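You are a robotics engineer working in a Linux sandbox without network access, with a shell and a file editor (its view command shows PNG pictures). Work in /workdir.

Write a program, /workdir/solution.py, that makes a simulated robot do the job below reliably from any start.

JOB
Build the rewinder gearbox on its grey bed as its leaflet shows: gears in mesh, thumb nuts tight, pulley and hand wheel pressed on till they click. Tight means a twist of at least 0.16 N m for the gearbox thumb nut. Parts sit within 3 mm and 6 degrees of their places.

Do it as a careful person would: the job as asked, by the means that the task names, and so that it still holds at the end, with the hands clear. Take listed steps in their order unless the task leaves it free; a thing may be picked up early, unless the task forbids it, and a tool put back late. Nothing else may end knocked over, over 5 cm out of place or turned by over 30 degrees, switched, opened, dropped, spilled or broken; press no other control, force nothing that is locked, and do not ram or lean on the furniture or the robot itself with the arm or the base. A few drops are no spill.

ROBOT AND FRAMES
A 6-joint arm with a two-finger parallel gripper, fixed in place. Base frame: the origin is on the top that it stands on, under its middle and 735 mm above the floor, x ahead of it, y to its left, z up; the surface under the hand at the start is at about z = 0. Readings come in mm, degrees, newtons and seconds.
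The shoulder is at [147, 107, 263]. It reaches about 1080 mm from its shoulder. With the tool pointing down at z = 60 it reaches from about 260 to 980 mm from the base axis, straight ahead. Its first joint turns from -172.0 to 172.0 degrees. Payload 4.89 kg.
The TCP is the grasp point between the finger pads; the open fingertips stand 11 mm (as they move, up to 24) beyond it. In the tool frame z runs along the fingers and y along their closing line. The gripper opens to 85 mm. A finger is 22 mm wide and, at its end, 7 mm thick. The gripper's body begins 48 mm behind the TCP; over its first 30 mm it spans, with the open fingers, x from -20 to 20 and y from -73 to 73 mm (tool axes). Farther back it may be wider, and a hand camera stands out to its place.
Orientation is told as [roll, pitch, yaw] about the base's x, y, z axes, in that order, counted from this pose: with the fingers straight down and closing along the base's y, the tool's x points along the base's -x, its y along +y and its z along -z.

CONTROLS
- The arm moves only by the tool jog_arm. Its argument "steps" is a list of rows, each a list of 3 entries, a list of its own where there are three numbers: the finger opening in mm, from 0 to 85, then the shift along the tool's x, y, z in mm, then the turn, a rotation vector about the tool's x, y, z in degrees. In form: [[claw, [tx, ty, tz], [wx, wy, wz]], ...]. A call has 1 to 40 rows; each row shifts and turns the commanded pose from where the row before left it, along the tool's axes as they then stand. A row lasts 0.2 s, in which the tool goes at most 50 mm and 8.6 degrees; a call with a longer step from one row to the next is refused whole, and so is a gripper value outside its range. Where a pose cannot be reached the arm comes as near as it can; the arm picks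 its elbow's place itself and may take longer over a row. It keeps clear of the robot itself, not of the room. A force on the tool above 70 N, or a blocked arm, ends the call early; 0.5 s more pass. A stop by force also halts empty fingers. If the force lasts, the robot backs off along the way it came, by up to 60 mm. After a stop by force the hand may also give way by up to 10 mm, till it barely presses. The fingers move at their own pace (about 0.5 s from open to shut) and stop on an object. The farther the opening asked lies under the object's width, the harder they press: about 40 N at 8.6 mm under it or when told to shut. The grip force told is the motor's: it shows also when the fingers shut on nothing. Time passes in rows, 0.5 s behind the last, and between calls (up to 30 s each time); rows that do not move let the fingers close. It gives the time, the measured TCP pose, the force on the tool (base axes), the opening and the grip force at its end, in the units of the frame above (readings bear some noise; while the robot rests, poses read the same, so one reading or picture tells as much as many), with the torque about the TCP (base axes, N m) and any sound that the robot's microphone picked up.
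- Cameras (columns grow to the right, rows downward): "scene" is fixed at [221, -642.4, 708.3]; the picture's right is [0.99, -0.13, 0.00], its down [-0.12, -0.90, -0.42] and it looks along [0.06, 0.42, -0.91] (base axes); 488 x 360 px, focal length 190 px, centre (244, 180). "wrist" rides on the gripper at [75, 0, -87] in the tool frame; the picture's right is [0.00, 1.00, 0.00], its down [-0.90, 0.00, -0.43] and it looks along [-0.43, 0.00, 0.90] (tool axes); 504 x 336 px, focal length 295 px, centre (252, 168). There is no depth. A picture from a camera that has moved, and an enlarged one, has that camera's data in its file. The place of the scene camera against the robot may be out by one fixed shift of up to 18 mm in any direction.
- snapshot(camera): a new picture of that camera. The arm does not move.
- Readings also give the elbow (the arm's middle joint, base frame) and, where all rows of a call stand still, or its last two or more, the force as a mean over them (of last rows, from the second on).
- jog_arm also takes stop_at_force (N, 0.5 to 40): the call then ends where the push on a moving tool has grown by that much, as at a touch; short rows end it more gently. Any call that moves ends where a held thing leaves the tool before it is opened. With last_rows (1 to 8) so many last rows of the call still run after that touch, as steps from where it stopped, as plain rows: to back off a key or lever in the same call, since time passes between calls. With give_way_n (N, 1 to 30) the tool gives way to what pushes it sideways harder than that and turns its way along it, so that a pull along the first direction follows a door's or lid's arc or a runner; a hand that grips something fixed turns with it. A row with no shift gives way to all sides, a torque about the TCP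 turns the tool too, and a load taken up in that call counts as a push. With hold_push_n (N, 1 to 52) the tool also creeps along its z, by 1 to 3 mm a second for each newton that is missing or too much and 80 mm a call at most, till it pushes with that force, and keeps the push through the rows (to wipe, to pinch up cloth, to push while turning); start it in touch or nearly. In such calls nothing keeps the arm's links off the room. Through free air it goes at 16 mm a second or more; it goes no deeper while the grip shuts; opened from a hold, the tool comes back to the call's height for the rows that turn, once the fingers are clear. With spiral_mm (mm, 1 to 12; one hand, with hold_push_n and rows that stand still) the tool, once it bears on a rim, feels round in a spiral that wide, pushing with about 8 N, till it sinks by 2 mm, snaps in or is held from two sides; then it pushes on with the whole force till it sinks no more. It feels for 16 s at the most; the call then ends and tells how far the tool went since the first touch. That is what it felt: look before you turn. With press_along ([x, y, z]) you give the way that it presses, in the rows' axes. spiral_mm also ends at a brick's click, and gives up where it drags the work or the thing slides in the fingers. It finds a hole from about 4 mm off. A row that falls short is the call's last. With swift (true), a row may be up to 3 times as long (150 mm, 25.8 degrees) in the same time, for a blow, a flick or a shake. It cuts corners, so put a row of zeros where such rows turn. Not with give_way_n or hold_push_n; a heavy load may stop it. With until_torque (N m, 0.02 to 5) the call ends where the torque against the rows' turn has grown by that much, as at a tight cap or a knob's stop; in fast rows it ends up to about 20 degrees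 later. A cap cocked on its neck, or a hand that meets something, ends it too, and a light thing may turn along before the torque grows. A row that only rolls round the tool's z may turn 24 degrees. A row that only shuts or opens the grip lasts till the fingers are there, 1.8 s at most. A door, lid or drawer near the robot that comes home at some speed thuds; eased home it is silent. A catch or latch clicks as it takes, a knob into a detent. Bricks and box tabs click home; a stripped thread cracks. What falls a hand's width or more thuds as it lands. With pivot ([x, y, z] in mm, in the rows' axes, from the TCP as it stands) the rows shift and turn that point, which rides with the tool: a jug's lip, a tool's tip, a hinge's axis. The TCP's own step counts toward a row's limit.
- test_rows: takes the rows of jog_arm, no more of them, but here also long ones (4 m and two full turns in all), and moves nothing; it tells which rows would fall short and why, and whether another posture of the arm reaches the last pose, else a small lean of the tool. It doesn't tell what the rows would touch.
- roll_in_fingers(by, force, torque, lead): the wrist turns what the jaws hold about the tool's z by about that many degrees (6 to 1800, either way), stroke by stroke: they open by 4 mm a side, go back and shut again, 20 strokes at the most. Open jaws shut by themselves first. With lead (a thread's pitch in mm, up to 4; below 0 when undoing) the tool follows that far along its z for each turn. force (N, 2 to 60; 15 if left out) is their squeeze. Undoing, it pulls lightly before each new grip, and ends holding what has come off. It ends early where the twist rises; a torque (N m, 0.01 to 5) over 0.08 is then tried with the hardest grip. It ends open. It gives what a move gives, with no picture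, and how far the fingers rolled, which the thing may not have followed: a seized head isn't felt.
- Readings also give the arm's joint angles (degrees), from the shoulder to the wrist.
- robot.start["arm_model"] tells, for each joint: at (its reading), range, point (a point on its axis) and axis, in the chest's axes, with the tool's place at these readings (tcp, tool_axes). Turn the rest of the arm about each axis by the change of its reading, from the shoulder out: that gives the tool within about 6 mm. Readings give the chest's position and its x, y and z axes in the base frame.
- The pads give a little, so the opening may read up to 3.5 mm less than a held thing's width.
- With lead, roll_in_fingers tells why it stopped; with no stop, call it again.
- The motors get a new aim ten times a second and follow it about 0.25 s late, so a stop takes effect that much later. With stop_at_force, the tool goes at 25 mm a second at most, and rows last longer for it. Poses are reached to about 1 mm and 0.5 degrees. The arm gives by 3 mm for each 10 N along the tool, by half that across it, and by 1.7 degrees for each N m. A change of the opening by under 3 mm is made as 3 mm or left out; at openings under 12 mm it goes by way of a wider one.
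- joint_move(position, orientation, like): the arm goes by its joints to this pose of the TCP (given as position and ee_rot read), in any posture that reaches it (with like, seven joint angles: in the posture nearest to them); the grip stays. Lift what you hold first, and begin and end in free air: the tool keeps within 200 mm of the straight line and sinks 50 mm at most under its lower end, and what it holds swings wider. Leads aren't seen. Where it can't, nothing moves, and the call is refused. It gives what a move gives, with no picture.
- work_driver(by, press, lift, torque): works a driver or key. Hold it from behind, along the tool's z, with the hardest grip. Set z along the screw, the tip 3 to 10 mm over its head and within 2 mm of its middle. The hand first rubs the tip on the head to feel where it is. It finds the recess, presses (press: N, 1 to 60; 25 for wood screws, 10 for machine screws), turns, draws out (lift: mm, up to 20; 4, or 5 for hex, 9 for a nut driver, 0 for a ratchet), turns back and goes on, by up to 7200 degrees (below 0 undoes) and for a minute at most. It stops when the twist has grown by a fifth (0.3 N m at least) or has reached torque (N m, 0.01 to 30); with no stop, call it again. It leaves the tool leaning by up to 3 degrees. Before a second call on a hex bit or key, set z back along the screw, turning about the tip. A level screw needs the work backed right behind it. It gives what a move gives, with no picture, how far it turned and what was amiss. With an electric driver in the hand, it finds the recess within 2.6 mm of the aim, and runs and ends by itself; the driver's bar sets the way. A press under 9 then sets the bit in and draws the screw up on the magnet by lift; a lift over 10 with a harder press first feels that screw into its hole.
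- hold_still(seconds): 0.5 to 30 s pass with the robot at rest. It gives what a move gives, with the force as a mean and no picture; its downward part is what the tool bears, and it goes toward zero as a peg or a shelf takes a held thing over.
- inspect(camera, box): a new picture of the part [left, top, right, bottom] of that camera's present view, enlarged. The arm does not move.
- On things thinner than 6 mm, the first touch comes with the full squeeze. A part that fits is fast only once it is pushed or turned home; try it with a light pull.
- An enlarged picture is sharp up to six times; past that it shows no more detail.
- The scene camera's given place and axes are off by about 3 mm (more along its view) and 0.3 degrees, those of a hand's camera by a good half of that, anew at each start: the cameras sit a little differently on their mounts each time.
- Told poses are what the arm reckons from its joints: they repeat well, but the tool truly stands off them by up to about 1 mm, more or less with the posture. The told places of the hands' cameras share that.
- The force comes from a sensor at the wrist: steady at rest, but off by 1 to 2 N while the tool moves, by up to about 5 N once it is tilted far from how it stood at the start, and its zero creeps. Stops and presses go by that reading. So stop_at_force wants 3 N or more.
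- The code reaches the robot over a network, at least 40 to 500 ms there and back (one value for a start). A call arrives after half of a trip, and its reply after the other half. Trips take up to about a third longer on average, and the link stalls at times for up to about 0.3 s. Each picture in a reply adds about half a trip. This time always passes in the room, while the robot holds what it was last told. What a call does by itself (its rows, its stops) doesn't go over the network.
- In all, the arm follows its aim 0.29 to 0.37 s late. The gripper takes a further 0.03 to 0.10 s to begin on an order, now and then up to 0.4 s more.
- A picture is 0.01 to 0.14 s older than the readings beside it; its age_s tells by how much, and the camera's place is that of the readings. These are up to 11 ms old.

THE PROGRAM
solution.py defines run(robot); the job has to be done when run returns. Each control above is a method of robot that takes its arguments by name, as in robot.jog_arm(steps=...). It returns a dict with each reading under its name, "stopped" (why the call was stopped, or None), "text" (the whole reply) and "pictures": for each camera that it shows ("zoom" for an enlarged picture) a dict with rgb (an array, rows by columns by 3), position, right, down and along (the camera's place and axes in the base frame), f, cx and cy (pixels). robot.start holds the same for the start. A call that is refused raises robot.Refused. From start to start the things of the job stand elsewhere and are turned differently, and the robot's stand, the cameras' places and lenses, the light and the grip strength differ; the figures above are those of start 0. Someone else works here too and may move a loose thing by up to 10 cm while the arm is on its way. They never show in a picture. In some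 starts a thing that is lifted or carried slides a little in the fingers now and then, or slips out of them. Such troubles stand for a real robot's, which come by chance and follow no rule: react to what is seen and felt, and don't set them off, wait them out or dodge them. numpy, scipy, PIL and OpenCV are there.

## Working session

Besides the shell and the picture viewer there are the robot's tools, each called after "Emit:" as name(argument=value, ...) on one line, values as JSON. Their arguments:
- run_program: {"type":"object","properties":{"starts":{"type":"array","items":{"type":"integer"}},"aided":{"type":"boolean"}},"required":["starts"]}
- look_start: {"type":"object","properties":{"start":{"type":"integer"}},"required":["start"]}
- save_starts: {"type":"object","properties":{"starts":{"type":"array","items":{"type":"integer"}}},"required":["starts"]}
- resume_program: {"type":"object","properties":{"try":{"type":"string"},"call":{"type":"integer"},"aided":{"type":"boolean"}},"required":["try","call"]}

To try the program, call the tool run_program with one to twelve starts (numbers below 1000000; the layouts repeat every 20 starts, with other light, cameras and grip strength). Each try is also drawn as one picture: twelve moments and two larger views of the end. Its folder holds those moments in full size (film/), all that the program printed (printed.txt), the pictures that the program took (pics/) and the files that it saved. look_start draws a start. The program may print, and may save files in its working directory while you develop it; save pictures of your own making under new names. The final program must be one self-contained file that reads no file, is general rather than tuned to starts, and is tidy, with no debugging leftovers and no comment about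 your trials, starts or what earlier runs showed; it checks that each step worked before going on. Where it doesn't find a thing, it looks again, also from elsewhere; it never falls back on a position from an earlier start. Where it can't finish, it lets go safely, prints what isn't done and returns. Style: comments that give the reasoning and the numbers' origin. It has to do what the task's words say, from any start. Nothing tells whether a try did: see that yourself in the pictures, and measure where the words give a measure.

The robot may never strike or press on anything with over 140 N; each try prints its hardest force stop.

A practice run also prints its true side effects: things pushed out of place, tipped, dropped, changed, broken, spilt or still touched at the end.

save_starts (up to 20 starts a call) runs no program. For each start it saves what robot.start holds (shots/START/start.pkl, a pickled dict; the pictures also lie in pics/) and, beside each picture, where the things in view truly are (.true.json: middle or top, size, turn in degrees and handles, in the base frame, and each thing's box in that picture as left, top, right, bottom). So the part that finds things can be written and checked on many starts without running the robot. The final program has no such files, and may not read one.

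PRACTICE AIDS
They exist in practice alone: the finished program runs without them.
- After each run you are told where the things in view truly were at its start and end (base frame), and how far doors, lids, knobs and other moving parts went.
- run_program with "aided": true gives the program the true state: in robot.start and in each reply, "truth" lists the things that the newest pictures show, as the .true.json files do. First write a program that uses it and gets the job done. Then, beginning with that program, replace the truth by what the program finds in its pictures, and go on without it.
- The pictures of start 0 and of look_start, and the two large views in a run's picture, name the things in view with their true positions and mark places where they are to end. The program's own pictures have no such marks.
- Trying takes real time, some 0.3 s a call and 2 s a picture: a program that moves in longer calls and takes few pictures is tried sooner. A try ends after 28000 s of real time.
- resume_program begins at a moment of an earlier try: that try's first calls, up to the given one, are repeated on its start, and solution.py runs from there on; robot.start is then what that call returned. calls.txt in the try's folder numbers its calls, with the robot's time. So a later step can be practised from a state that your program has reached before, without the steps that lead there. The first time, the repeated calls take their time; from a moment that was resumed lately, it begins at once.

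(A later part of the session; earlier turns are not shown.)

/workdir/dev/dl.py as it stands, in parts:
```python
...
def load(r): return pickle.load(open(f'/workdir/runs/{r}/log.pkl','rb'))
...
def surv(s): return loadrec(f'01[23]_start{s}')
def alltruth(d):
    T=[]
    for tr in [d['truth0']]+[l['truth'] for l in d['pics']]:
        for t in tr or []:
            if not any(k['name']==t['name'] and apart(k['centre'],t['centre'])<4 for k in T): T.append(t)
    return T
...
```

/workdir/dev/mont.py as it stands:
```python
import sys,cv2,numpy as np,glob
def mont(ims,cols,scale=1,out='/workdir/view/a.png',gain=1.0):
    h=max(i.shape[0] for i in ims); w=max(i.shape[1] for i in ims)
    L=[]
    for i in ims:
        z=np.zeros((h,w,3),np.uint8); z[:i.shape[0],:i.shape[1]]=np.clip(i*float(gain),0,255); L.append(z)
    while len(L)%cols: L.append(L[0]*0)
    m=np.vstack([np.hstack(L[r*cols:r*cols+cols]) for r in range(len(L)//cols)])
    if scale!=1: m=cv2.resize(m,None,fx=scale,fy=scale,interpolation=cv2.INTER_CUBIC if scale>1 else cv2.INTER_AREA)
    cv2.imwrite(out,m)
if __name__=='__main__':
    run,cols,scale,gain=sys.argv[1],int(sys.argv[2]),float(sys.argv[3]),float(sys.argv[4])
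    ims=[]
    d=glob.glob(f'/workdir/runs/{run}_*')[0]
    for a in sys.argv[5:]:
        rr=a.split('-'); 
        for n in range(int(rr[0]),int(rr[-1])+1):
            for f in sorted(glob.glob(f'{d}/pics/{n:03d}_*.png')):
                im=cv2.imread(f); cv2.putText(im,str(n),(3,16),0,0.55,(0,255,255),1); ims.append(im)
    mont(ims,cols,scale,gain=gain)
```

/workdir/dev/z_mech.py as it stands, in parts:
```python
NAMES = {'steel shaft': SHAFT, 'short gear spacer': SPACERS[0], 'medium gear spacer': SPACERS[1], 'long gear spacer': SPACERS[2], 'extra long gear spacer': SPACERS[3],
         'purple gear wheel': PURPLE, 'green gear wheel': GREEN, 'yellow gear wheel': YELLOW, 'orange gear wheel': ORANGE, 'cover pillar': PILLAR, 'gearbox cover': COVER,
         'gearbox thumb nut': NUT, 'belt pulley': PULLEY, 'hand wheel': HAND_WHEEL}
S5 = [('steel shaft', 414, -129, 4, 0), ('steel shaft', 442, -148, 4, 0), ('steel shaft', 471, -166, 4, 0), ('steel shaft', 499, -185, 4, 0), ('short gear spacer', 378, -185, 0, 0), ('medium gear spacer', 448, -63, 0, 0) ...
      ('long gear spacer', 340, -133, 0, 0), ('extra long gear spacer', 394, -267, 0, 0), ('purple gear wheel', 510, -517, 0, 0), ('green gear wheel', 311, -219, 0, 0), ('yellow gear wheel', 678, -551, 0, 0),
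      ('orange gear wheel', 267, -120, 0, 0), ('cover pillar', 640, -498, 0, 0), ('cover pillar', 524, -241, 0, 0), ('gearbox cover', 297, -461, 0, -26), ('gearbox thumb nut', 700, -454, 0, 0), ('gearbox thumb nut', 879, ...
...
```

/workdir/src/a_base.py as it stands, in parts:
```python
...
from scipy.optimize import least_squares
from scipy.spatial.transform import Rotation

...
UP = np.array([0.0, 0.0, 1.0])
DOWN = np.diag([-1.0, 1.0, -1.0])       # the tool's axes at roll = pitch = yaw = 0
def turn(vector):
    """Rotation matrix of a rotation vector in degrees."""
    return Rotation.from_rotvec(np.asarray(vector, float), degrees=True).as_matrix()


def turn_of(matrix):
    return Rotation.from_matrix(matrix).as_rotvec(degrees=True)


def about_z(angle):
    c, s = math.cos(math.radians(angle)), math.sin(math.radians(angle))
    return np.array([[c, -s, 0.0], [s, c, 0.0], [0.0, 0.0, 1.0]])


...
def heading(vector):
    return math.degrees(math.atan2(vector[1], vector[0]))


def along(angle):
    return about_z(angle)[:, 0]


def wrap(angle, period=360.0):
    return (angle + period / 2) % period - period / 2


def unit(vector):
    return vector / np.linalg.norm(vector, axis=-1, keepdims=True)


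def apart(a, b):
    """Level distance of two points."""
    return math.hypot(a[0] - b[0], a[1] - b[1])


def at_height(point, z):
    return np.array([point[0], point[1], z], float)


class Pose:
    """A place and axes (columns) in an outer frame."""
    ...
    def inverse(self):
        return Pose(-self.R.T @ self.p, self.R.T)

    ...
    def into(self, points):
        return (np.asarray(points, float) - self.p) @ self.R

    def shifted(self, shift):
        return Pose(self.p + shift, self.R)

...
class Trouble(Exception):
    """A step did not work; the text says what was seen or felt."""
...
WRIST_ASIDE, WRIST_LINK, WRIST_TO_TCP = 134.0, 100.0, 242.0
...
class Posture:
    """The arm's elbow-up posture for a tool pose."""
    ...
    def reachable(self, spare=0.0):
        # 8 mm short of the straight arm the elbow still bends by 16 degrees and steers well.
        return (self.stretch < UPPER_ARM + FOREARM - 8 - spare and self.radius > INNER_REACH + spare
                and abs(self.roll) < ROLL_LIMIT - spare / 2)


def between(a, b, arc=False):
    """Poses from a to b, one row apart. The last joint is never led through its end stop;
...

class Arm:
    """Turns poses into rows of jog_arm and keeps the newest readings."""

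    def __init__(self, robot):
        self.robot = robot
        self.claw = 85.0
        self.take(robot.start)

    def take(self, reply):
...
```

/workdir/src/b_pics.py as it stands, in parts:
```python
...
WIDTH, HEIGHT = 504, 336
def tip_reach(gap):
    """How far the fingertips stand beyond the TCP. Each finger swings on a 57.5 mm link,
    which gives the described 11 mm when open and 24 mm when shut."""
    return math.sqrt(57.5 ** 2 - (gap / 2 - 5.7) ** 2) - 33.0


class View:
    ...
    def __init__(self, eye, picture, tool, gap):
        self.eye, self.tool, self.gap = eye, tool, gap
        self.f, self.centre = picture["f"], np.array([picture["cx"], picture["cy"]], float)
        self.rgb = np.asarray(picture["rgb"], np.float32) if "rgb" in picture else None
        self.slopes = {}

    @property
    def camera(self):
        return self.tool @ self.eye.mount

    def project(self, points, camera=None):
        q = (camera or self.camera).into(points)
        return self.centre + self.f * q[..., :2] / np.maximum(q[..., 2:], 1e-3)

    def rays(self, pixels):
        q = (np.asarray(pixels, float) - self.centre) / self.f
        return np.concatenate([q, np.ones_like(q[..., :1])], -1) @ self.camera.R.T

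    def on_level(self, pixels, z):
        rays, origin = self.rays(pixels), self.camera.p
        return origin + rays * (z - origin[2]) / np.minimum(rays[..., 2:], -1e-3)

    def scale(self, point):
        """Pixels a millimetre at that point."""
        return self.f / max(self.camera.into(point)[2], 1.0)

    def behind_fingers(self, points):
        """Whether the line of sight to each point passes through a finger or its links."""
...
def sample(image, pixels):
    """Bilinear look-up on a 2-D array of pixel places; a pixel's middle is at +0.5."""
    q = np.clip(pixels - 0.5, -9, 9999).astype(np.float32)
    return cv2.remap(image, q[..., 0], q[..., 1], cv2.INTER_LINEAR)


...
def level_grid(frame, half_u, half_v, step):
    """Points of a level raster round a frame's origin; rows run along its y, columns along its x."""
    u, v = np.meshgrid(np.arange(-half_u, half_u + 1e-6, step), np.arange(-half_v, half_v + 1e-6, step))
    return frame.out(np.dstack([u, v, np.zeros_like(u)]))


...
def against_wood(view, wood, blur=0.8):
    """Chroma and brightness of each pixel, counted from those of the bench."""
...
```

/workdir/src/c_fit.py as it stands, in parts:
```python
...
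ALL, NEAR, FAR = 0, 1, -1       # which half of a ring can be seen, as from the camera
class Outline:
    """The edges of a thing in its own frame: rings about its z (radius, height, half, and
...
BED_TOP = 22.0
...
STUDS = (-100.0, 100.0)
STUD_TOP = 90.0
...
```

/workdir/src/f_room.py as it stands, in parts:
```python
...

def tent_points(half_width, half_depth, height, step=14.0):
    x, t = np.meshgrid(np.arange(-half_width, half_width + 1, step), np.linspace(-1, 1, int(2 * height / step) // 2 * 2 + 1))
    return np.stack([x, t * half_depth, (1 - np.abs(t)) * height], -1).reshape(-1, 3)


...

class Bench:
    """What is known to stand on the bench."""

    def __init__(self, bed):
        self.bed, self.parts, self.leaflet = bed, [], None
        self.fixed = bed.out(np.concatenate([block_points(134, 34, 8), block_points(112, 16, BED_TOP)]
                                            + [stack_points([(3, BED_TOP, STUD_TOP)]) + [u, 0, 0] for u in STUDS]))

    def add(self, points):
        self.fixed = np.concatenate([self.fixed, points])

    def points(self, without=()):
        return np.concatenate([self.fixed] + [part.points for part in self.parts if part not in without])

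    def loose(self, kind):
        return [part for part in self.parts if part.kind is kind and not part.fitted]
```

View /workdir/view/a.png

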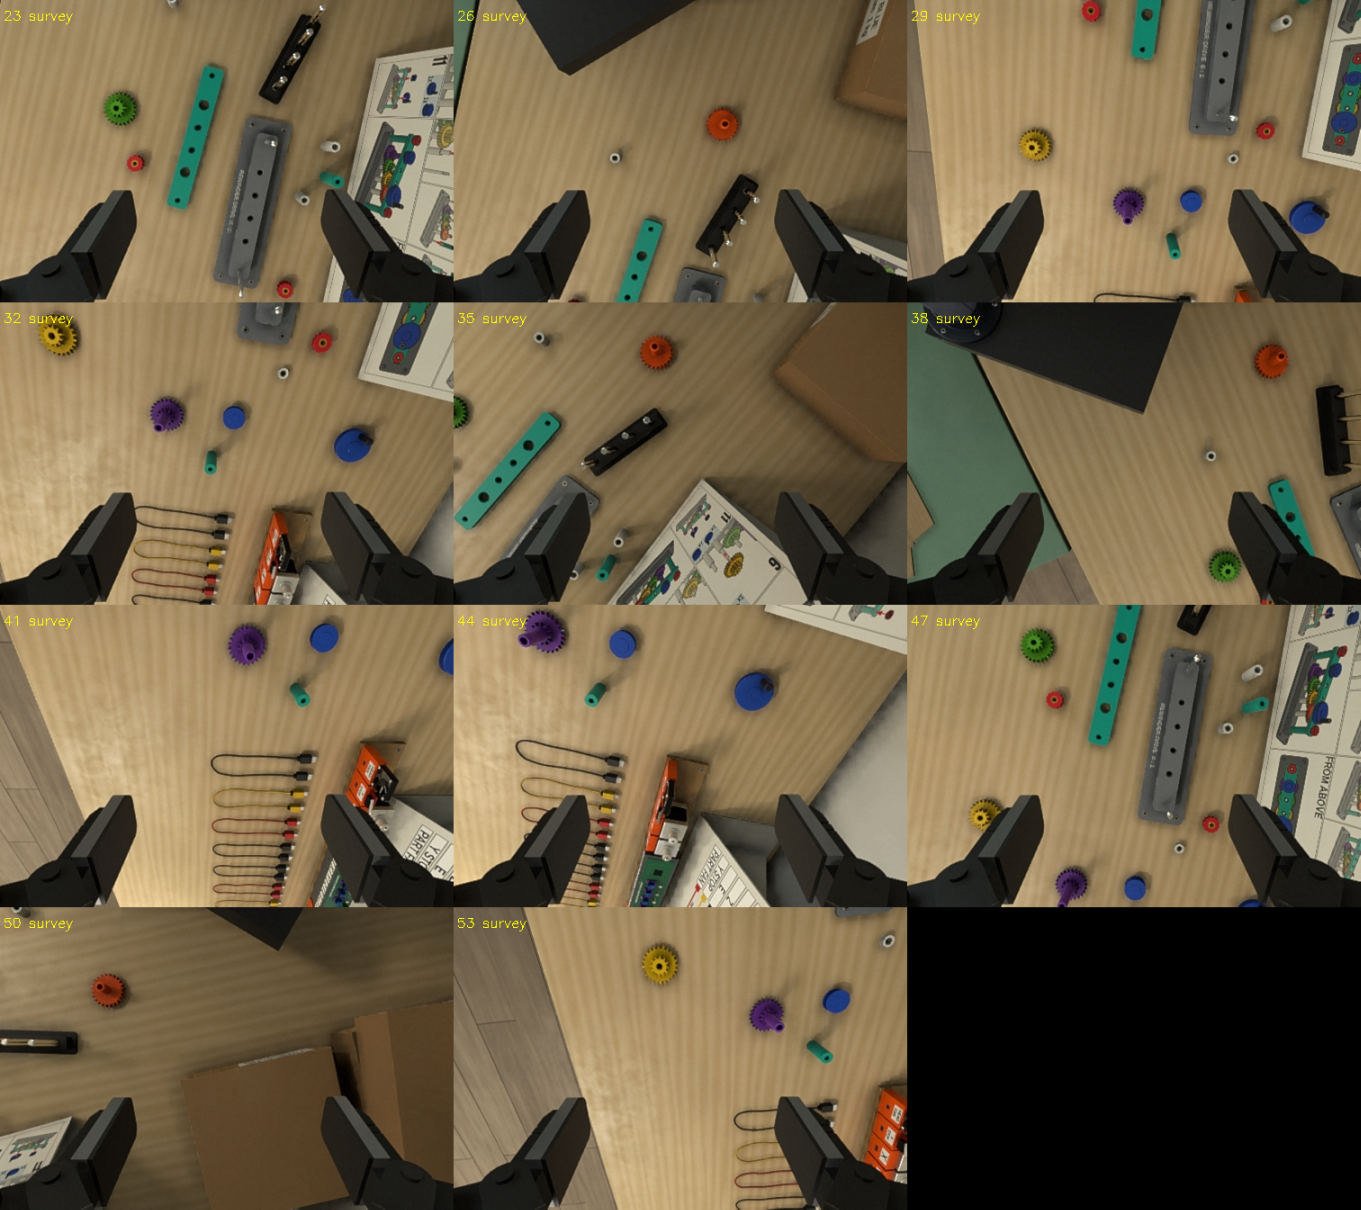

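```bash
cd /workdir && cat > src/d_parts.py <<'E'


# ---------------------------------------------------------------- the parts

def circle(radius, z, count):
    a = np.linspace(0, 2 * math.pi, count, endpoint=False)
    return np.stack([radius * np.cos(a), radius * np.sin(a), z + 0 * a], 1)


class Disc:
    """An upright cylinder: corners span its hull, points lie on its faces about 6 mm apart."""

    def __init__(self, radius, low, high, x=0.0):
        count = max(8, int(radius * 1.2))
        self.corners = np.concatenate([circle(radius, z, 20) for z in (low, high)]) + [x, 0, 0]
        wall = [circle(radius, z, count) for z in np.linspace(low, high, math.ceil((high - low) / 9) + 1)]
        face = [circle(r, high, max(6, int(r * 1.2))) for r in np.arange(radius - 6, 0, -7.0)]
        self.points = np.concatenate(wall + face + [[[0, 0, high]]]) + [x, 0, 0]


class Block:
    def __init__(self, half_x, half_y, top):
        self.corners = np.array([[x, y, z] for x in (-half_x, half_x) for y in (-half_y, half_y) for z in (0, top)], float)
        x, y = (np.linspace(-h, h, math.ceil(h / 3) + 1) for h in (half_x, half_y))
        self.points = np.stack(np.meshgrid(x, y, [top]), -1).reshape(-1, 3)


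class Kind:
    """A kind of part; its frame lies in the middle of its foot. It is gripped where it is `width` wide,
    with the fingertips at height `tips`. It looks the same after a turn by `period` about its z."""

    def __init__(self, name, colour, solids, outline, width=0.0, tips=0.0, count=1, period=0):
        self.name, self.colour, self.solids, self.outline = name, colour, solids, outline
        self.width, self.tips, self.count, self.period = width, tips, count, period
        self.points = np.concatenate([solid.points for solid in solids])
        self.corners = np.concatenate([solid.corners for solid in solids])
        self.radius, self.height = np.hypot(*self.corners.T[:2]).max(), self.corners[:, 2].max()


def spacer_kind(name, h):
    outline = Outline(rings=[(7.3, h, ALL), (4.2, h - 0.8, ALL), (7.5, 0.3, NEAR)], walls=[(7.5, 1, h - 1)])
    return Kind(name + " spacer", "white", [Disc(7.5, 0, h)], outline, 15.0, max(2.0, h - 22.0))


def hub_outline(low, h):
    return Outline(rings=[(4.2, h - 0.8, ALL), (6.0, h, ALL), (7.0, h - 1, FAR)], walls=[(7.0, low, h - 2)])


# All sizes were measured from enlarged pictures. The fingers take 20 mm of a part's length where
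# it has so much, and keep 2 mm over the bench or over a gear's big wheel. On the pulley they go
# down to the bench, to get both of its thin flanges.
WHEEL, PINION = Disc(25.5, 0, 8), Disc(13.5, 8, 19)
PINION_BORE = Outline(rings=[(4.2, 18.2, ALL), (5.0, 19, FAR)])
SHAFT = Kind("shaft", "steel", [Disc(4, 0, 72)],
             Outline(rings=[(2.8, 72, ALL), (4.0, 70.8, ALL)], walls=[(4.0, 40, 69)]), 8.0, 52.0, count=4)
SPACERS = [spacer_kind(*k) for k in (("short", 8), ("medium", 18), ("long", 28), ("extra long", 38))]
PURPLE = Kind("purple gear", "purple", [WHEEL, PINION, Disc(7, 19, 62)], hub_outline(24, 62), 14.0, 40.0)
GREEN = Kind("green gear", "green", [WHEEL, PINION], PINION_BORE, 27.0, 10.0)
YELLOW = Kind("yellow gear", "yellow", [WHEEL, PINION], PINION_BORE, 27.0, 10.0)
ORANGE = Kind("orange gear", "orange", [WHEEL, Disc(7, 8, 32)], hub_outline(10, 32), 14.0, 12.0)
GEARS = [PURPLE, GREEN, YELLOW, ORANGE]
PILLAR = Kind("pillar", "teal", [Disc(9, 0, 49)],
              Outline(rings=[(8.8, 49, ALL), (3.2, 48.2, ALL), (9.0, 0.3, NEAR)], walls=[(9.0, 1, 48)]), 18.0, 28.0, count=2)
NUT = Kind("thumb nut", "red", [Disc(12.5, 0, 14)], Outline(rings=[(4.75, 14, ALL), (3.1, 13.8, ALL)]), 25.0, 2.0, count=2)
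PULLEY = Kind("pulley", "blue", [Disc(17, 0, 12.7), Disc(8.6, 12.7, 14)],
              Outline(rings=[(16.9, 12.6, ALL), (8.6, 14, ALL), (17.0, 0.3, NEAR)]), 34.0, 0.3)
HAND_WHEEL = Kind("hand wheel", "blue", [Disc(28, 0, 11), Disc(9.4, 11, 14)],
                  Outline(rings=[(27.8, 11, FAR), (9.4, 14, ALL), (28.0, 0.3, NEAR)]), 56.0, 2.0)
COVER_HOLES = ((-100, 3.3), (-54, 7.5), (-18, 4.4), (18, 4.4), (54, 7.5), (100, 3.3))
COVER = Kind("cover", "teal", [Block(112, 16, 8)],
             Outline(rings=[(r, 8, ALL, u, 0) for u, r in COVER_HOLES],
                     lines=[((-100, v, 8), (100, v, 8)) for v in (-16, 16)]), 32.0, 2.0, period=180)
RACK = Kind("rack", "black", [Block(70, 18, 20)], None, period=180)
RACK_HOLES, RACK_FLOOR = (-51.0, -17.0, 17.0, 51.0), 4.0
LOOSE_KINDS = [RACK, COVER, *GEARS, HAND_WHEEL, PULLEY, PILLAR, NUT, *SPACERS]
BED_SOLIDS = [Block(134, 34, 8), Block(112, 16, BED_TOP)] + [Disc(3, BED_TOP, STUD_TOP, u) for u in STUDS]


class Part:
    def __init__(self, kind, pose):
        self.kind, self.pose, self.fitted = kind, pose, False

    @property
    def points(self):
        return self.pose.out(self.kind.points)
E
cat > src/e_find.py <<'E'


# ---------------------------------------------------------------- finding things

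# Chroma of each paint, counted from the bench's, as measured in pictures.
PAINTS = {"red": (0.96, 0.18), "green": (-0.72, -0.94), "orange": (0.89, -0.80), "purple": (0.48, 1.18),
          "teal": (-1.30, 0.12), "blue": (-0.62, 1.02), "yellow": (0.08, -1.32), "white": (-0.11, 0.19)}


def ramp(value, low, high):
    return np.clip((value - low) / (high - low), 0, 1).astype(np.float32)


def paint(view, colour):
    """0 to 1 for each pixel: how well it has that colour."""
    if colour not in view.paints:
        if "all" not in view.paints:
            view.paints["all"] = against_wood(view, view.eye.wood)
        c = view.paints["all"]
        if colour == "wood":
            share = ramp(np.hypot(c[..., 0], c[..., 1]), 0.15, 0.09) * ramp(c[..., 2], -1.4, -1.0)
        elif colour == "black":
            share = ramp(c[..., 2], -1.1, -1.5) * ramp(np.hypot(c[..., 0] + 0.1, c[..., 1] - 0.15), 0.6, 0.4)
        else:
            size = math.hypot(*PAINTS[colour])
            way = np.array(PAINTS[colour], np.float32) / size
            depth, aside = c[..., :2] @ way / size, np.abs(c[..., :2] @ (way[::-1] * [1, -1]))
            share = ramp(depth, 0.25, 0.65) * ramp(aside / (0.04 + 0.36 * size * np.maximum(depth, 0.6)), 1.2, 0.8)
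            if colour == "white":
                share *= ramp(depth, 2.6, 2.0) * ramp(c[..., 2], -1.9, -1.4)
        view.paints[colour] = share
    return view.paints[colour]


def hull_mask(view, hulls, corner=(0, 0), size=(WIDTH, HEIGHT)):
    """Which pixels of a part of the picture are covered by convex bodies (each as points)."""
    mask = np.zeros((2 * size[1], 2 * size[0]), np.uint8)
    for points in hulls:
        points = points[view.camera.into(points)[:, 2] > 8]
        if len(points) > 2:
            pixels = np.clip(2 * (view.project(points) - corner) - 0.5, -3e4, 3e4)
            cv2.fillConvexPoly(mask, cv2.convexHull((16 * pixels).astype(np.int32)), 255, cv2.LINE_8, 4)
    return cv2.resize(mask, tuple(size), interpolation=cv2.INTER_AREA).astype(np.float32) / 255


def open_pixels(view, hulls=()):
    """1 where the picture shows neither the fingers nor one of these bodies."""
    pixels = np.stack(np.meshgrid(np.arange(2, WIDTH, 4), np.arange(2, HEIGHT, 4)), -1)
    fingers = view.behind_fingers(view.camera.p + 400 * view.rays(pixels)).astype(np.float32)
    covered = np.maximum(cv2.resize(fingers, (WIDTH, HEIGHT)), hull_mask(view, hulls))
    return (cv2.dilate(covered, np.ones((3, 3), np.uint8)) < 0.1).astype(np.float32)


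def crop(image, corner, size):
    return cv2.warpAffine(image, np.array([[1, 0, -corner[0]], [0, 1, -corner[1]]], float), tuple(size), flags=cv2.INTER_NEAREST)


def silhouette_score(view, kind, pose, shifts):
    """For each shift of the part on the bench: by how much more its colour fills its silhouette than
    a band round it, and how much that counts, by the share of it that can be seen."""
    pixels = view.project(pose.out(kind.corners))
    moves = view.project(pose.out(kind.corners).mean(0) + shifts) - view.project(pose.out(kind.corners).mean(0))
    band, span = math.ceil(3.5 * view.scale(pose.p)), int(np.abs(moves).max()) + 2
    if (pixels.max(0) < 0).any() or (pixels.min(0) > [WIDTH, HEIGHT]).any() or np.ptp(pixels, axis=0).max() > 1200 or span > 300:
        return 0.0, 0.0
    corner = np.floor(pixels.min(0)).astype(int) - band
    size = np.ceil(pixels.max(0)).astype(int) + band - corner
    inside = hull_mask(view, [pose.out(solid.corners) for solid in kind.solids], corner, size)
    ring = cv2.dilate(inside, cv2.getStructuringElement(cv2.MORPH_ELLIPSE, (2 * band + 1,) * 2)) - inside
    seen = crop(view.open, corner - span, size + 2 * span)
    colour = seen * crop(paint(view, kind.colour), corner - span, size + 2 * span)
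    sums = [sample(cv2.matchTemplate(image, shape, cv2.TM_CCORR), moves[None] + span + 0.5)[0] / max(shape.sum(), 1)
            for shape in (inside, ring) for image in (colour, seen)]
    return sums[0] / (sums[1] + 0.01) - sums[2] / (sums[3] + 0.01), ramp(sums[1], 0.45, 0.95) * ramp(sums[3], 0.3, 0.6)


def match_silhouette(views, kind, pose, span):
    """The best place within span mm of the pose, by all views together: (score, pose)."""
    ticks = np.linspace(-span, span, 13)
    shifts = np.stack([*np.meshgrid(ticks, ticks), np.zeros((13, 13))], -1).reshape(-1, 3)
    total, weight = np.zeros(len(shifts)), np.full(len(shifts), 0.25)
    for view in views:
        score, share = silhouette_score(view, kind, pose, shifts)
        total, weight = total + score * share, weight + share
    best = (total / weight).argmax()
    return total[best] / weight[best], pose.shifted(shifts[best])


def blobs(view, kind):
    """Patches of the kind's colour and about its size: (middle on the bench, heading of its length)."""
    mask = (paint(view, kind.colour) * view.open > 0.5).astype(np.uint8)
    count, labels, stats, _ = cv2.connectedComponentsWithStats(mask)
    middle, sides = kind.points[:, 2].mean(), np.sort(np.ptp(kind.corners, axis=0))
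    for label in np.flatnonzero(stats[1:, cv2.CC_STAT_AREA] > 12) + 1:
        x, y, w, h, area = stats[label]
        pixels = np.argwhere(labels[y:y + h, x:x + w] == label)[:, ::-1] + [x + 0.5, y + 0.5]
        spots = view.on_level(pixels[::area // 400 + 1], middle)
        area /= view.scale(spots.mean(0)) ** 2
        if 0.3 * sides[0] * sides[1] < area < 2.0 * sides[1] * sides[2]:
            length = np.linalg.eigh(np.cov(spots[:, :2].T))[1][:, 1]
            yield at_height(spots.mean(0), 0), heading(length)


def sightings(views, kind, inside):
    """All places where a part of this kind may stand, the best first: (score, pose)."""
    found, tried = [], []
    for view in views:
        for spot, angle in blobs(view, kind):
            if not inside(spot) or any(apart(spot, other) < 7 for other in tried):
                continue
            tried.append(spot)
            score, pose = match_silhouette(views, kind, Pose(spot, about_z(angle)), 12)
            if score > 0.25:
                turns = (-4, -2, 0, 2, 4) if kind.period else (0,)
                found.append(max((match_silhouette(views, kind, Pose(pose.p, about_z(a) @ pose.R), 4) for a in turns), key=lambda k: k[0]))
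    return sorted(found, key=lambda k: -k[0])


def tent_points(half_width, half_depth, height, step=14.0):
    x, t = np.meshgrid(np.arange(-half_width, half_width + 1, step), np.linspace(-1, 1, int(height / step) * 2 + 1))
    return np.stack([x, t * half_depth, (1 - np.abs(t)) * height], -1).reshape(-1, 3)


LEAFLET = (210.0, 96.0, 265.0)      # a tent card: half width, half depth, height


def find_leaflet(views, bed):
    """The leaflet faces the bed's +y side. It is found by the white margin along its foot and its
    sloping edges, with bare bench just outside of them. Returns (score, pose)."""
    w, d, h = LEAFLET

    def border(inset):
        foot = [(x, inset / math.hypot(d, h)) for x in np.linspace(-w + 12, w - 12, 14)]
        sides = [(side * (w - inset), t) for side in (-1, 1) for t in np.linspace(0.04, 0.3, 7)]
        return np.array([[x, -d + t * d, t * h] if t > 0 else [x, -d + inset, 0] for x, t in foot + sides])

    best = (0.0, bed @ Pose([0, 240, 0]))
    for spans, counts, inset in (((300, 130, 24), (41, 19, 13), 12), ((20, 20, 4), (11, 11, 9), 4), ((4, 4, 1), (9, 9, 5), 2)):
        u, v, angles = (np.linspace(-span, span, count) for span, count in zip(spans, counts))
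        shifts = np.stack(np.meshgrid(u, v, [0]), -1).reshape(-1, 1, 3) @ bed.R.T
        start, best = best[1], (-1.0, None)
        for angle in angles:
            pose = Pose(start.p, about_z(angle) @ start.R)
            total, weight = 0.0, 0.0
            for view in views:
                on, off = (view.project(pose.out(border(k)) + shifts) for k in (inset, -inset))
                seen = sample(view.open, on) * sample(view.open, off)
                wood = paint(view, "wood")
                total = total + seen * (sample(wood, off) - sample(wood, on)) * (0.5 + 0.5 * sample(paint(view, "white"), on))
                weight = weight + seen
            scores = (total / (weight + 0.3)).mean(1)
            if scores.max() > best[0]:
                best = (float(scores.max()), pose.shifted(shifts[scores.argmax(), 0]))
    return best
E
python - <<'E'
import re
s=open('/workdir/src/f_room.py').read()
a=s.index('def tent_points'); b=s.index('class Bench')
s=s[:a]+s[b:]
s=re.sub(r"self.fixed = bed.out\(np.concatenate.*?\n.*?\n","self.fixed = bed.out(np.concatenate([solid.points for solid in BED_SOLIDS]))\n",s,count=1)
open('/workdir/src/f_room.py','w').write(s)
s=open('/workdir/src/b_pics.py').read()
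s=s.replace("        self.slopes = {}\n","        self.slopes, self.paints, self.open = {}, {}, None\n")
open('/workdir/src/b_pics.py','w').write(s)
s=open('/workdir/dev/dl.py').read()
s+='''
NAMES = {'steel shaft': SHAFT, 'short gear spacer': SPACERS[0], 'medium gear spacer': SPACERS[1], 'long gear spacer': SPACERS[2], 'extra long gear spacer': SPACERS[3],
         'purple gear wheel': PURPLE, 'green gear wheel': GREEN, 'yellow gear wheel': YELLOW, 'orange gear wheel': ORANGE, 'cover pillar': PILLAR, 'gearbox cover': COVER,
         'gearbox thumb nut': NUT, 'belt pulley': PULLEY, 'hand wheel': HAND_WHEEL,'shaft rack':RACK}
'''
open('/workdir/dev/dl.py','w').write(s)
E
cat > /tmp/t1.py <<'E'
import sys,time; sys.path.insert(0,'/workdir/dev')
from dl import *
for s in map(int,sys.argv[1:]):
    d=surv(s); T=alltruth(d); bed=Pose(at_height(d['bed'].p,0),d['bed'].R); V=[v for v in d['views'] if v.tag=='survey']
    t0=time.time()
    for v in V: v.open=open_pixels(v)
    sc,lf=find_leaflet(V,bed); t=[t for t in T if 'gearbox leaflet' in t['name']][0]
    out=f"{s} leaf {sc:.2f} {(bed.R.T@(lf.p-t['centre']))[:2].round()} {wrap(heading(lf.R[:,0])-t['yaw'],180):.1f} t{time.time()-t0:.0f} |"
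    for v in V: v.open=open_pixels(v,[lf.out(tent_points(*LEAFLET))]+[bed.out(k.corners) for k in BED_SOLIDS[:2]])
    ins=lambda p: abs(bed.into(p)[0])<560 and -400<bed.into(p)[1]<400
    for k in LOOSE_KINDS:
        S=sightings(V,k,ins); tr=[t for t in T if NAMES.get(t['name']) is k]
        good=[max([(x[0],apart(x[1].p,t['centre'])) for x in S if apart(x[1].p,t['centre'])<8] or [(0,0)]) for t in tr]
        bad=max([x[0] for x in S if all(apart(x[1].p,t['centre'])>=8+(k.radius if k.period else 0) for t in tr)] or [0])
        out+=f" {k.name[:3]} "+','.join(f"{100*g:.0f}"+(f'({e:.0f})' if e>2.5 else '') for g,e in good)+f"/{100*bad:.0f}"
    print(out,f't{time.time()-t0:.0f}',flush=True)
E
python /tmp/t1.py 0 1 2 3 4 5 6 7 8 9 > /tmp/o1 & python /tmp/t1.py 10 11 12 13 14 15 16 17 18 19 > /tmp/o2; wait; cat /tmp/o1 /tmp/o2
```

```text
0 leaf 0.53 [-0.  4.] -0.2 t1 | rac 48/0 cov 77/0 pur 75/0 gre 75/0 yel 73/0 ora 75(3)/32 han 79/38 pul 78(3)/32 pil 67,64/31 thu 59,56(4)/0 sho 68/49 med 63/63 lon 64/60 ext 68/59 t4
10 leaf 0.61 [0. 2.] -0.2 t1 | rac /59 cov 81/0 pur 75/0 gre 77/0 yel 74/0 ora 77/38 han 78/37 pul 83/38 pil 68,65/39 thu 62,59/0 sho 74/56 med 63/65 lon 76/55 ext 67/69 t4Traceback (most recent call last):
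  File "/tmp/t1.py", line 7, in <module>
    sc,lf=find_leaflet(V,bed); t=[t for t in T if 'gearbox leaflet' in t['name']][0]
                                 ~~~~~~~~~~~~~~~~~~~~~~~~~~~~~~~~~~~~~~~~~~~~~~~~^^^
IndexError: list index out of range
Traceback (most recent call last):
  File "/tmp/t1.py", line 7, in <module>
    sc,lf=find_leaflet(V,bed); t=[t for t in T if 'gearbox leaflet' in t['name']][0]
                                 ~~~~~~~~~~~~~~~~~~~~~~~~~~~~~~~~~~~~~~~~~~~~~~~~^^^
IndexError: list index out of range
```

```bash
cd /workdir && ls shots/0 shots/0/pics 2>/dev/null | head -12 && cat >> dev/dl.py <<'E'
import json
def fulltruth(s,d):
    T=alltruth(d)
    for f in glob.glob(f'/workdir/shots/{s}/**/*.true.json',recursive=True):
        j=json.load(open(f)); j=j if isinstance(j,list) else j.get('things',j)
        for t in j:
            if not any(k['name']==t['name'] and apart(k['centre'],t['centre'])<4 for k in T): T.append(t)
    return T
E
sed -i 's/T=alltruth(d)/T=fulltruth(s,d)/; s/t=\[t for t in T if .gearbox leaflet. in t\[.name.\]\]\[0\]/t=([t for t in T if "gearbox leaflet" in t["name"]]+[dict(centre=lf.p,yaw=np.nan)])[0]/' /tmp/t1.py
python /tmp/t1.py 0 1 2 3 4 5 6 7 8 9 > /tmp/o1 & python /tmp/t1.py 10 11 12 13 14 15 16 17 18 19 > /tmp/o2; wait; cat /tmp/o1 /tmp/o2
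```

```text
shots/0:
pics
start.pkl

shots/0/pics:
000_scene.json
000_scene.png
000_scene.true.json
000_wrist.json
000_wrist.png
000_wrist.true.json
0 leaf 0.53 [-0.  4.] -0.2 t1 | rac 48/0 cov 77/0 pur 75/0 gre 75/0 yel 73/0 ora 75(3)/32 han 79/38 pul 78(3)/32 pil 67,64/31 thu 59,56(4)/0 sho 68/49 med 63/63 lon 64/60 ext 68/59 t4
1 leaf 0.71 [0. 0.] nan t1 | rac /56 cov 82(3)/0 pur 75/0 gre 76/0 yel 75/0 ora 69/33 han /76 pul 82/39 pil 70,70/32 thu 66/61 sho 75/55 med 67/61 lon 80/65 ext 69/72 t4
2 leaf 0.63 [0. 0.] nan t1 | rac /63 cov 78/0 pur 77/0 gre 74/0 yel 71/0 ora 74/37 han /79 pul /84 pil 70,71/31 thu 65,67/0 sho 75/52 med 71/62 lon 72/60 ext 73/62 t5
3 leaf 0.75 [-2.  2.] 0.2 t1 | rac /55 cov 81(3)/0 pur 78/0 gre 75/0 yel 73/0 ora 75/38 han 75/38 pul 84/34 pil 68,71/28 thu 65,64(3)/0 sho 75/59 med 63/64 lon 78/58 ext 76/70 t3
4 leaf 0.60 [-0.  2.] 0.3 t1 | rac 51/0 cov 79/0 pur 76/0 gre 75/0 yel 71/0 ora 77/35 han 81/37 pul 81/39 pil 69,66/0 thu 56,63/0 sho 72/54 med 68/63 lon 70/63 ext 64/64 t4
5 leaf 0.66 [-1.  3.] 0.6 t1 | rac /59 cov 78/0 pur 77/0 gre 78/0 yel 77/0 ora 76/38 han 84/39 pul 83/35 pil 74,76/0 thu 68,62/0 sho 74/63 med 77/65 lon 72/70 ext 72/68 t4
6 leaf 0.65 [-1. -0.] -0.6 t1 | rac 54/0 cov 78/0 pur 74/0 gre 78/0 yel 68/0 ora 77/34 han 82/36 pul 79/36 pil 65,67/34 thu 62,62/0 sho 72/58 med 77/60 lon 67(3)/65 ext 79/60 t4
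7 leaf 0.66 [0. 1.] -0.5 t1 | rac 58/0 cov 79/0 pur 79/0 gre 78/0 yel 76/0 ora 78/35 han 84/38 pul 80/0 pil 63,67/0 thu 60,64/0 sho 68/59 med 66/66 lon 78/63 ext 67/70 t3
8 leaf 0.61 [0. 0.] nan t1 | rac /57 cov 78/0 pur 74/0 gre 78/0 yel 76/0 ora 76/35 han /79 pul /82 pil 71,70/0 thu 66/61 sho 71/53 med 63/66 lon 70/56 ext 60/66 t5
9 leaf 0.69 [0. 2.] -0.2 t1 | rac 61(3)/0 cov 77/0 pur 80/0 gre 76/0 yel 79/0 ora 77/0 han 79/34 pul 81/34 pil 72,72/29 thu 59,66/0 sho 63/55 med 74/60 lon 75/65 ext 77/69 t4
10 leaf 0.61 [0. 2.] -0.2 t1 | rac /59 cov 81/0 pur 75/0 gre 77/0 yel 74/0 ora 77/38 han 78/37 pul 83/38 pil 68,65/39 thu 62,59/0 sho 74/56 med 63/65 lon 76/55 ext 67/69 t5
11 leaf 0.70 [0. 0.] nan t1 | rac /61 cov 82/0 pur 81/0 gre 76/0 yel 77/0 ora 69/40 han /83 pul 81/32 pil 72,73/41 thu 64,65/0 sho 76/59 med 75/67 lon 77/68 ext 72/73 t4
12 leaf 0.67 [0. 2.] 0.4 t1 | rac /59 cov 82/0 pur 76(3)/0 gre 74/0 yel 77/0 ora 78/36 han 82/37 pul 83/35 pil 68,73/33 thu 62,64/0 sho 75/53 med 72/61 lon 74(3)/62 ext 71/68 t4
13 leaf 0.72 [-1.  1.] -0.0 t1 | rac /66 cov 81/0 pur 79/0 gre 81/0 yel 74/0 ora 74/41 han 82/37 pul 84/33 pil 72,69/26 thu 65,69/0 sho 76/53 med 77/61 lon 75/65 ext 76/66 t4
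14 leaf 0.64 [-1.  1.] -0.1 t1 | rac 61/0 cov 83/0 pur 73/0 gre 79/0 yel 76/0 ora 72/37 han 78/37 pul 84/0 pil 75(3),75/0 thu 69,66/0 sho 77/59 med 77/65 lon 78/66 ext 65/66 t4
15 leaf 0.67 [-1.  1.] -0.5 t1 | rac 56(5)/0 cov 82/0 pur 79/0 gre 77/0 yel 76/0 ora 79/0 han 82/36 pul 85/34 pil 64,68/40 thu 62,67/0 sho 68/57 med 77/68 lon 74/67 ext 74/70 t4
16 leaf 0.68 [-0.  2.] 0.4 t1 | rac 61/0 cov 78/0 pur 79/0 gre 80/0 yel 77/46 ora 75/0 han 83/38 pul 86/33 pil 71,74/29 thu 65,66/0 sho 75/56 med 76/60 lon 78/68 ext 70/65 t5
17 leaf 0.75 [-1.  1.] 0.1 t1 | rac 59/0 cov 81/0 pur 78/0 gre 76/0 yel 75/0 ora 79/39 han 83/40 pul 84/32 pil 73,68/28 thu 64,66/0 sho 70/53 med 73/64 lon 78/63 ext 67/68 t5
18 leaf 0.69 [1. 1.] -0.4 t1 | rac /55 cov 81/0 pur 75/0 gre 80/0 yel 73/0 ora 73/35 han 81/36 pul 81/33 pil 72,67/34 thu 58,62/0 sho 71/53 med 66/66 lon 67/60 ext 75/68 t4
19 leaf 0.68 [-1.  0.] 0.0 t1 | rac 53(3)/0 cov 81/0 pur 79/0 gre 76/0 yel 74/0 ora 75/34 han 81/37 pul 81/34 pil 64,65/25 thu 61,65/0 sho 68/56 med 76/60 lon 76/66 ext 66/71 t5
```

```bash
cd /workdir && cat > /tmp/t2.py <<'E'
import sys,time,itertools; sys.path.insert(0,'/workdir/dev')
from dl import *
for s in map(int,sys.argv[1:]):
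    d=surv(s); T=fulltruth(s,d); bed=Pose(at_height(d['bed'].p,0),d['bed'].R); V=[v for v in d['views'] if v.tag=='survey']
    for v in V: v.open=open_pixels(v)
    sc,lf=find_leaflet(V,bed)
    for v in V: v.open=open_pixels(v,[lf.out(tent_points(*LEAFLET))]+[bed.out(k.corners) for k in BED_SOLIDS[:2]])
    ins=lambda p: abs(bed.into(p)[0])<560 and -400<bed.into(p)[1]<400
    S=[sightings(V,k,ins) for k in SPACERS]
    out=f'{s}'
    tr=[[t for t in T if NAMES.get(t['name']) is k][0] for k in SPACERS]
    for i,t in enumerate(tr):
        sc=[max([x[0] for x in S[j] if apart(x[1].p,t['centre'])<16] or [0]) for j in range(4)]
        out+=' '+'/'.join(f'{100*x:.0f}' for x in sc)+('' if np.argmax(sc)==i else '!')
    bad=sorted([(round(x[0],2),bed.into(x[1].p)[:2].round().tolist()) for j in range(4) for x in S[j] if all(apart(x[1].p,t['centre'])>16 for t in tr)])[::-1][:1]
    print(out,bad,flush=True)
E
python /tmp/t2.py 0 1 2 3 4 5 6 7 8 9 > /tmp/o1 & python /tmp/t2.py 10 11 12 13 14 15 16 17 18 19 > /tmp/o2; wait; cat /tmp/o1 /tmp/o2
```

```text
0 68/63/51/42 48/63/60/50 41/47/64/59 46/49/53/68 [(np.float64(0.49), [443.0, 3.0])]
1 75/61/47/39 53/67/65/54 55/59/80/72 43/48/53/69 [(np.float64(0.5), [480.0, 1.0])]
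2 75/62/49/39 50/71/60/49 48/53/72/62 52/53/58/73 [(np.float64(0.48), [481.0, 3.0])]
3 75/64/51/43 49/63/58/48 53/59/78/70 59/58/57/76 [(np.float64(0.51), [479.0, 1.0])]
4 72/63/52/44 54/68/63/57 45/53/70/64 39/44/51/64 [(np.float64(0.54), [441.0, 4.0])]
5 74/65/53/44 63/77/70/61 49/54/72/68 51/54/57/72 [(np.float64(0.47), [442.0, 2.0])]
6 72/60/49/40 58/77/65/54 41/54/67/60 56/56/62/79 [(np.float64(0.48), [442.0, 0.0])]
7 68/64/51/41 49/66/63/55 59/66/78/70 48/52/55/67 [(np.float64(0.59), [443.0, 1.0])]
8 71/66/56/49 50/63/55/49 51/57/70/66 39/39/45/60 [(np.float64(0.53), [443.0, 3.0])]
9 63/60/50/46 53/74/65/52 55/57/75/69 54/57/59/77 [(np.float64(0.54), [478.0, 4.0])]
10 74/65/51/42 43/63/54/44 56/60/76/69 40/45/55/67 [(np.float64(0.52), [442.0, 3.0])]
11 76/67/56/49 59/75/68/57 55/60/77/73 51/53/55/72 [(np.float64(0.53), [443.0, 2.0])]
12 75/61/50/43 51/72/62/50 53/57/74/68 51/51/56/71 [(np.float64(0.5), [443.0, 3.0])]
13 76/61/49/40 53/77/65/53 50/59/75/66 52/57/61/76 [(np.float64(0.49), [441.0, 1.0])]
14 77/65/53/45 59/77/66/54 54/60/78/66 50/49/51/65 [(np.float64(0.49), [445.0, 1.0])]
15 68/68/60/53 55/77/67/54 55/58/74/70 57/62/60/74 [(np.float64(0.53), [478.0, 2.0])]
16 75/58/49/40 52/76/68/56 54/60/78/65 56/60/63/70 [(np.float64(0.55), [442.0, 2.0])]
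17 70/64/54/50 53/73/63/53 52/58/78/68 39/44/54/67 [(np.float64(0.5), [441.0, 1.0])]
18 71/66/53/43 48/66/60/48 52/56/67/68! 53/57/60/75 [(np.float64(0.51), [443.0, 1.0])]
19 68/60/49/41 55/76/66/53 56/58/76/71 44/49/56/66 [(np.float64(0.55), [515.0, 1.0])]
```

```bash
cd /workdir && python - <<'E'
s=open('src/a_base.py').read()
a=s.index('class Arm:')
s=s[:a]+'''class Slipped(Trouble):
    """The held part has left the fingers."""


class Arm:
    """Turns poses into rows of jog_arm and keeps the newest readings."""

    def __init__(self, robot):
        self.robot = robot
        self.heard = []
        self.take(robot.start)
        self.claw = 85.0

    def take(self, reply):
        R = Rotation.from_euler("xyz", reply["ee_rot"], degrees=True).as_matrix() @ DOWN
        self.pose = self.aim = Pose(reply["position"], R)
        self.force = np.array(reply["contact_force"], float)
        self.gap = reply["finger_gap"]
        if reply.get("heard"):
            self.heard.append(str(reply["heard"]))
        return reply

    def rows(self, poses):
        rows, before = [], self.aim
        for pose in poses:
            step = before.inverse() @ pose
            rows.append([float(self.claw), step.p.tolist(), turn_of(step.R).tolist()])
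            before = pose
        return rows

    def still(self, count):
        return [[float(self.claw), [0.0, 0.0, 0.0], [0.0, 0.0, 0.0]] for _ in range(count)]

    def jog(self, rows, **options):
        """Runs the rows, 40 a call; returns why it stopped early, or None."""
        for first in range(0, len(rows), 40):
            stopped = self.take(self.robot.jog_arm(steps=rows[first:first + 40], **options))["stopped"]
            if stopped and "left the tool" in stopped:
                raise Slipped("it slipped out of the fingers")
            if stopped:
                return stopped
        return None

    def follow(self, poses, **options):
        """Rows count from the commanded pose, which is not told, so `aim` keeps track of it."""
        stopped = self.jog(self.rows(poses) + self.still(1), **options)
        miss = poses[-1].inverse() @ self.pose
        if not stopped and np.linalg.norm(self.force) > 4:
            self.aim = poses[-1]        # the arm gives under a load
        elif not stopped and np.linalg.norm(miss.p) < 1.5:
            # The servo lands within 0.6 mm, so only a share of a small miss is a wrong idea of the aim.
            self.aim = poses[-1] @ Pose(0.4 * miss.p, turn(0.4 * turn_of(miss.R)))
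        return stopped

    def move(self, poses):
        """Goes through free air to the last of these poses."""
        for _ in range(3):
            stopped = self.follow(poses)
            if stopped:
                raise Trouble("the arm was stopped: " + stopped)
            if np.linalg.norm(self.pose.p - poses[-1].p) < 1.5:
                return
            poses = between(self.aim, poses[-1])
        if np.linalg.norm(self.pose.p - poses[-1].p) > 6:
            raise Trouble("the arm does not get where it should")

    def go(self, pose):
        self.move(between(self.aim, pose))

    def feel(self, pose, force):
        """Goes straight toward the pose till it meets that force; tells whether it met something."""
        start = self.aim
        if not self.follow(between(start, pose), stop_at_force=force):
            return np.linalg.norm(self.force) > 4
        way = unit(pose.p - start.p + 1e-9)
        if np.linalg.norm(turn_of(start.R.T @ pose.R)) < 1:
            self.aim = Pose(start.p + way * ((self.pose.p - start.p) @ way), pose.R)
        return True

    def allows(self, poses):
        """Whether the robot's own check for reach and self-collision passes these poses."""
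        picks = poses[::-1][::len(poses) // 40 + 1][::-1]
        return "would fall short" not in self.robot.test_rows(steps=self.rows(picks))

    def set_claw(self, opening):
        self.claw = opening
        self.follow([self.aim])
'''
open('src/a_base.py','w').write(s)
E
cat > src/f_room.py <<'E'


# ---------------------------------------------------------------- keeping clear

def hand_boxes(gap):
    """The hand as boxes in the tool's axes, mirrored in y: corner, corner and the room to leave."""
    tip, g = tip_reach(gap), gap / 2
    return np.array([
        (-11, g, tip - 20, 11, g + 8, tip, 0),                          # fingertips
        (-11, g, tip - 37, 11, g + 17, tip - 20, 1),                    # rest of the pads
        (-20, g, tip - 57, 20, g + 32, tip - 37, 2),                    # finger links
        (-20, min(g, 9), -49, 20, 68, max(tip - 57, -48), 3),           # knuckles
        (-20, -73, -78, 20, 73, -48, 3),                                # body, as described
        (-40, -63, -200, 40, 63, -78, 6),
        (40, -46, -104, 96, 46, -68, 6),                                # camera
    ], float)


def hand_corners(tool, gap):
    picks = [[x, y, z] for x in (0, 3) for y in (1, 4) for z in (2, 5)]
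    corners = hand_boxes(gap)[:, picks].reshape(-1, 3)
    return tool.out(np.concatenate([corners, corners * [1, -1, 1]]))


def arm_joints(tool):
    """Points along the wrist and forearm; their housings reach up to 65 mm from them."""
    posture = Posture(tool)
    middle = posture.forearm_end + WRIST_ASIDE * along(posture.swing + 90)
    return np.array([posture.wrist, middle, *np.linspace(posture.forearm_end, posture.elbow, 5)])


def box_distance(q, low, high):
    """Signed distance of points to boxes."""
    d = np.maximum(low - q[:, None], q[:, None] - high)
    return np.linalg.norm(np.maximum(d, 0), axis=2) + np.minimum(d.max(2), 0)


def clearance(tool, gap, points, load=None):
    """The least room in mm between the robot, with what it holds (points in the tool's axes),
    and the points; 40 stands for plenty."""
    room, q = 40.0, tool.into(points)
    near = q[(np.abs(q[:, 0] - 28) < 115) & (np.abs(q[:, 1]) < 120) & (q[:, 2] < 65) & (q[:, 2] > -245)]
    if len(near):
        boxes = hand_boxes(gap)
        near[:, 1] = np.abs(near[:, 1])
        room = min(room, (box_distance(near, boxes[:, :3], boxes[:, 3:6]) - boxes[:, 6]).min())
    if load is not None and len(q):
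        room = min(room, box_distance(q, load.min(0), load.max(0)).min())
    joints = arm_joints(tool)
    tall = points[points[:, 2] > joints[:, 2].min() - 110]
    if len(tall):
        room = min(room, np.linalg.norm(tall[:, None] - joints, axis=2).min() - 70)
    return room


class Bench:
    """What is known to stand on the bench."""

    def __init__(self, bed):
        self.bed, self.parts = bed, []
        self.fixed = bed.out(np.concatenate([solid.points for solid in BED_SOLIDS]))
        self.hulls = [bed.out(solid.corners) for solid in BED_SOLIDS[:2]]
        self.wall = None                    # how far behind the bed the bench ends
        self.cells = level_grid(Pose(at_height(bed.p, 0), bed.R), 640, 480, 10)
        self.bare = np.zeros(self.cells.shape[:2], bool)        # where the bench's own top was seen
        self.clutter = np.zeros((0, 3))     # tops of whatever else may stand there

    def add_leaflet(self, pose):
        points = pose.out(tent_points(*LEAFLET))
        self.fixed = np.concatenate([self.fixed, points])
        self.hulls.append(points)

    def map_clutter(self, views):
        """A point that is seen in front of bare wood is empty. What can't be shown empty that way,
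        and is neither a part nor the bed or leaflet, is kept away from where there is a choice."""
        tops = np.zeros(self.bare.shape)
        filled, seen = np.ones(self.bare.shape, bool), np.zeros(self.bare.shape, bool)
        for z in range(0, 181, 20):
            points = self.cells + UP * z
            for view in views:
                pixels = view.project(points)
                visible = (sample(view.open, pixels) > 0.5) & (view.camera.into(points)[..., 2] > 8)
                filled &= ~(visible & (sample(cv2.erode(paint(view, "wood"), np.ones((3, 3))), pixels) > 0.5))
                seen |= visible & (z == 0)
            if z == 0:
                self.bare |= ~filled
            tops[filled & seen] = z + 20
        known = cKDTree(self.points()[:, :2]).query(self.cells[..., :2])[0] < 25
        self.clutter = (self.cells + tops[..., None] * UP)[(tops > 0) & ~known]
        wide = cv2.erode(self.bare.astype(np.uint8), np.ones((3, 3), np.uint8)) > 0
        self.wall = max(self.bed.into(self.cells[wide])[:, 1].max() + 15, self.bed.into(self.fixed)[:, 1].max())

    def on_top(self, point, margin=40):
        """Whether bare bench was seen within that margin of the point."""
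        return np.hypot(*(self.cells[self.bare] - point)[:, :2].T).min() < margin

    def points(self, without=None):
        return np.concatenate([self.fixed] + [part.points for part in self.parts if part is not without])

    def points_near(self, point, without=None):
        points = self.points(without)
        return points[(np.hypot(*(points - point)[:, :2].T) < 260) | (points[:, 2] > 100)]

    def room(self, tool, gap, points, load=None):
        """The least room to these points, the bench's top and the wall; below 0 also where out of reach."""
        if not Posture(tool).reachable():
            return -50.0
        corners, joints = hand_corners(tool, gap), arm_joints(tool)
        room = min(clearance(tool, gap, points, load), corners[corners_behind_pads(len(corners)), 2].min() - 4, joints[:, 2].min() - 70)
        if self.wall is not None:
            room = min(room, self.wall - self.bed.into(corners)[:, 1].max() - 8, self.wall - self.bed.into(joints)[:, 1].max() - 70)
        return room

    def loose(self, kind):
        return [part for part in self.parts if part.kind is kind and not part.fitted]


def corners_behind_pads(count):
    return np.arange(count) % (count // 2) >= 16
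E
sed -i 's/^from scipy.spatial.transform import Rotation/from scipy.spatial import cKDTree\nfrom scipy.spatial.transform import Rotation/' src/a_base.py
cat > /tmp/t3.py <<'E'
import sys,time,itertools; sys.path.insert(0,'/workdir/dev')
from dl import *
ims=[]
for s in map(int,sys.argv[1:]):
    d=surv(s); bed=Pose(at_height(d['bed'].p,0),d['bed'].R); V=[v for v in d['views'] if v.tag=='survey']
    B=Bench(bed)
    for v in V: v.open=open_pixels(v)
    sc,lf=find_leaflet(V,bed); B.add_leaflet(lf)
    for v in V: v.open=open_pixels(v,B.hulls)
    ins=lambda p: abs(bed.into(p)[0])<560 and -400<bed.into(p)[1]<400
    for k in LOOSE_KINDS:
        B.parts+=[Part(k,p) for sc,p in sightings(V,k,ins)[:k.count]]
    t0=time.time(); B.map_clutter(V)
    im=np.zeros(B.bare.shape+(3,),np.uint8); im[B.bare]=(60,110,140)
    for P,col in ((B.clutter,None),(B.points(),(0,255,0))):
        for q in bed.into(P):
            i,j=int(round(q[1]/10+48)),int(round(q[0]/10+64))
            if 0<=i<97 and 0<=j<129: im[i,j]=col or (255-q[2],0,55+q[2])
    im[int(round(B.wall/10+48)) if B.wall<480 else 96]=255
    im=cv2.resize(im[::-1],(504,336),interpolation=cv2.INTER_NEAREST); cv2.putText(im,f'{s} wall {B.wall:.0f} {time.time()-t0:.1f}s',(3,22),0,0.7,(0,255,255),2); ims.append(im)
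mont(ims,4,0.7)
E
python /tmp/t3.py 0 1 3 5 7 9 12 15 16 17 18 19
```

```text
(no output)
```

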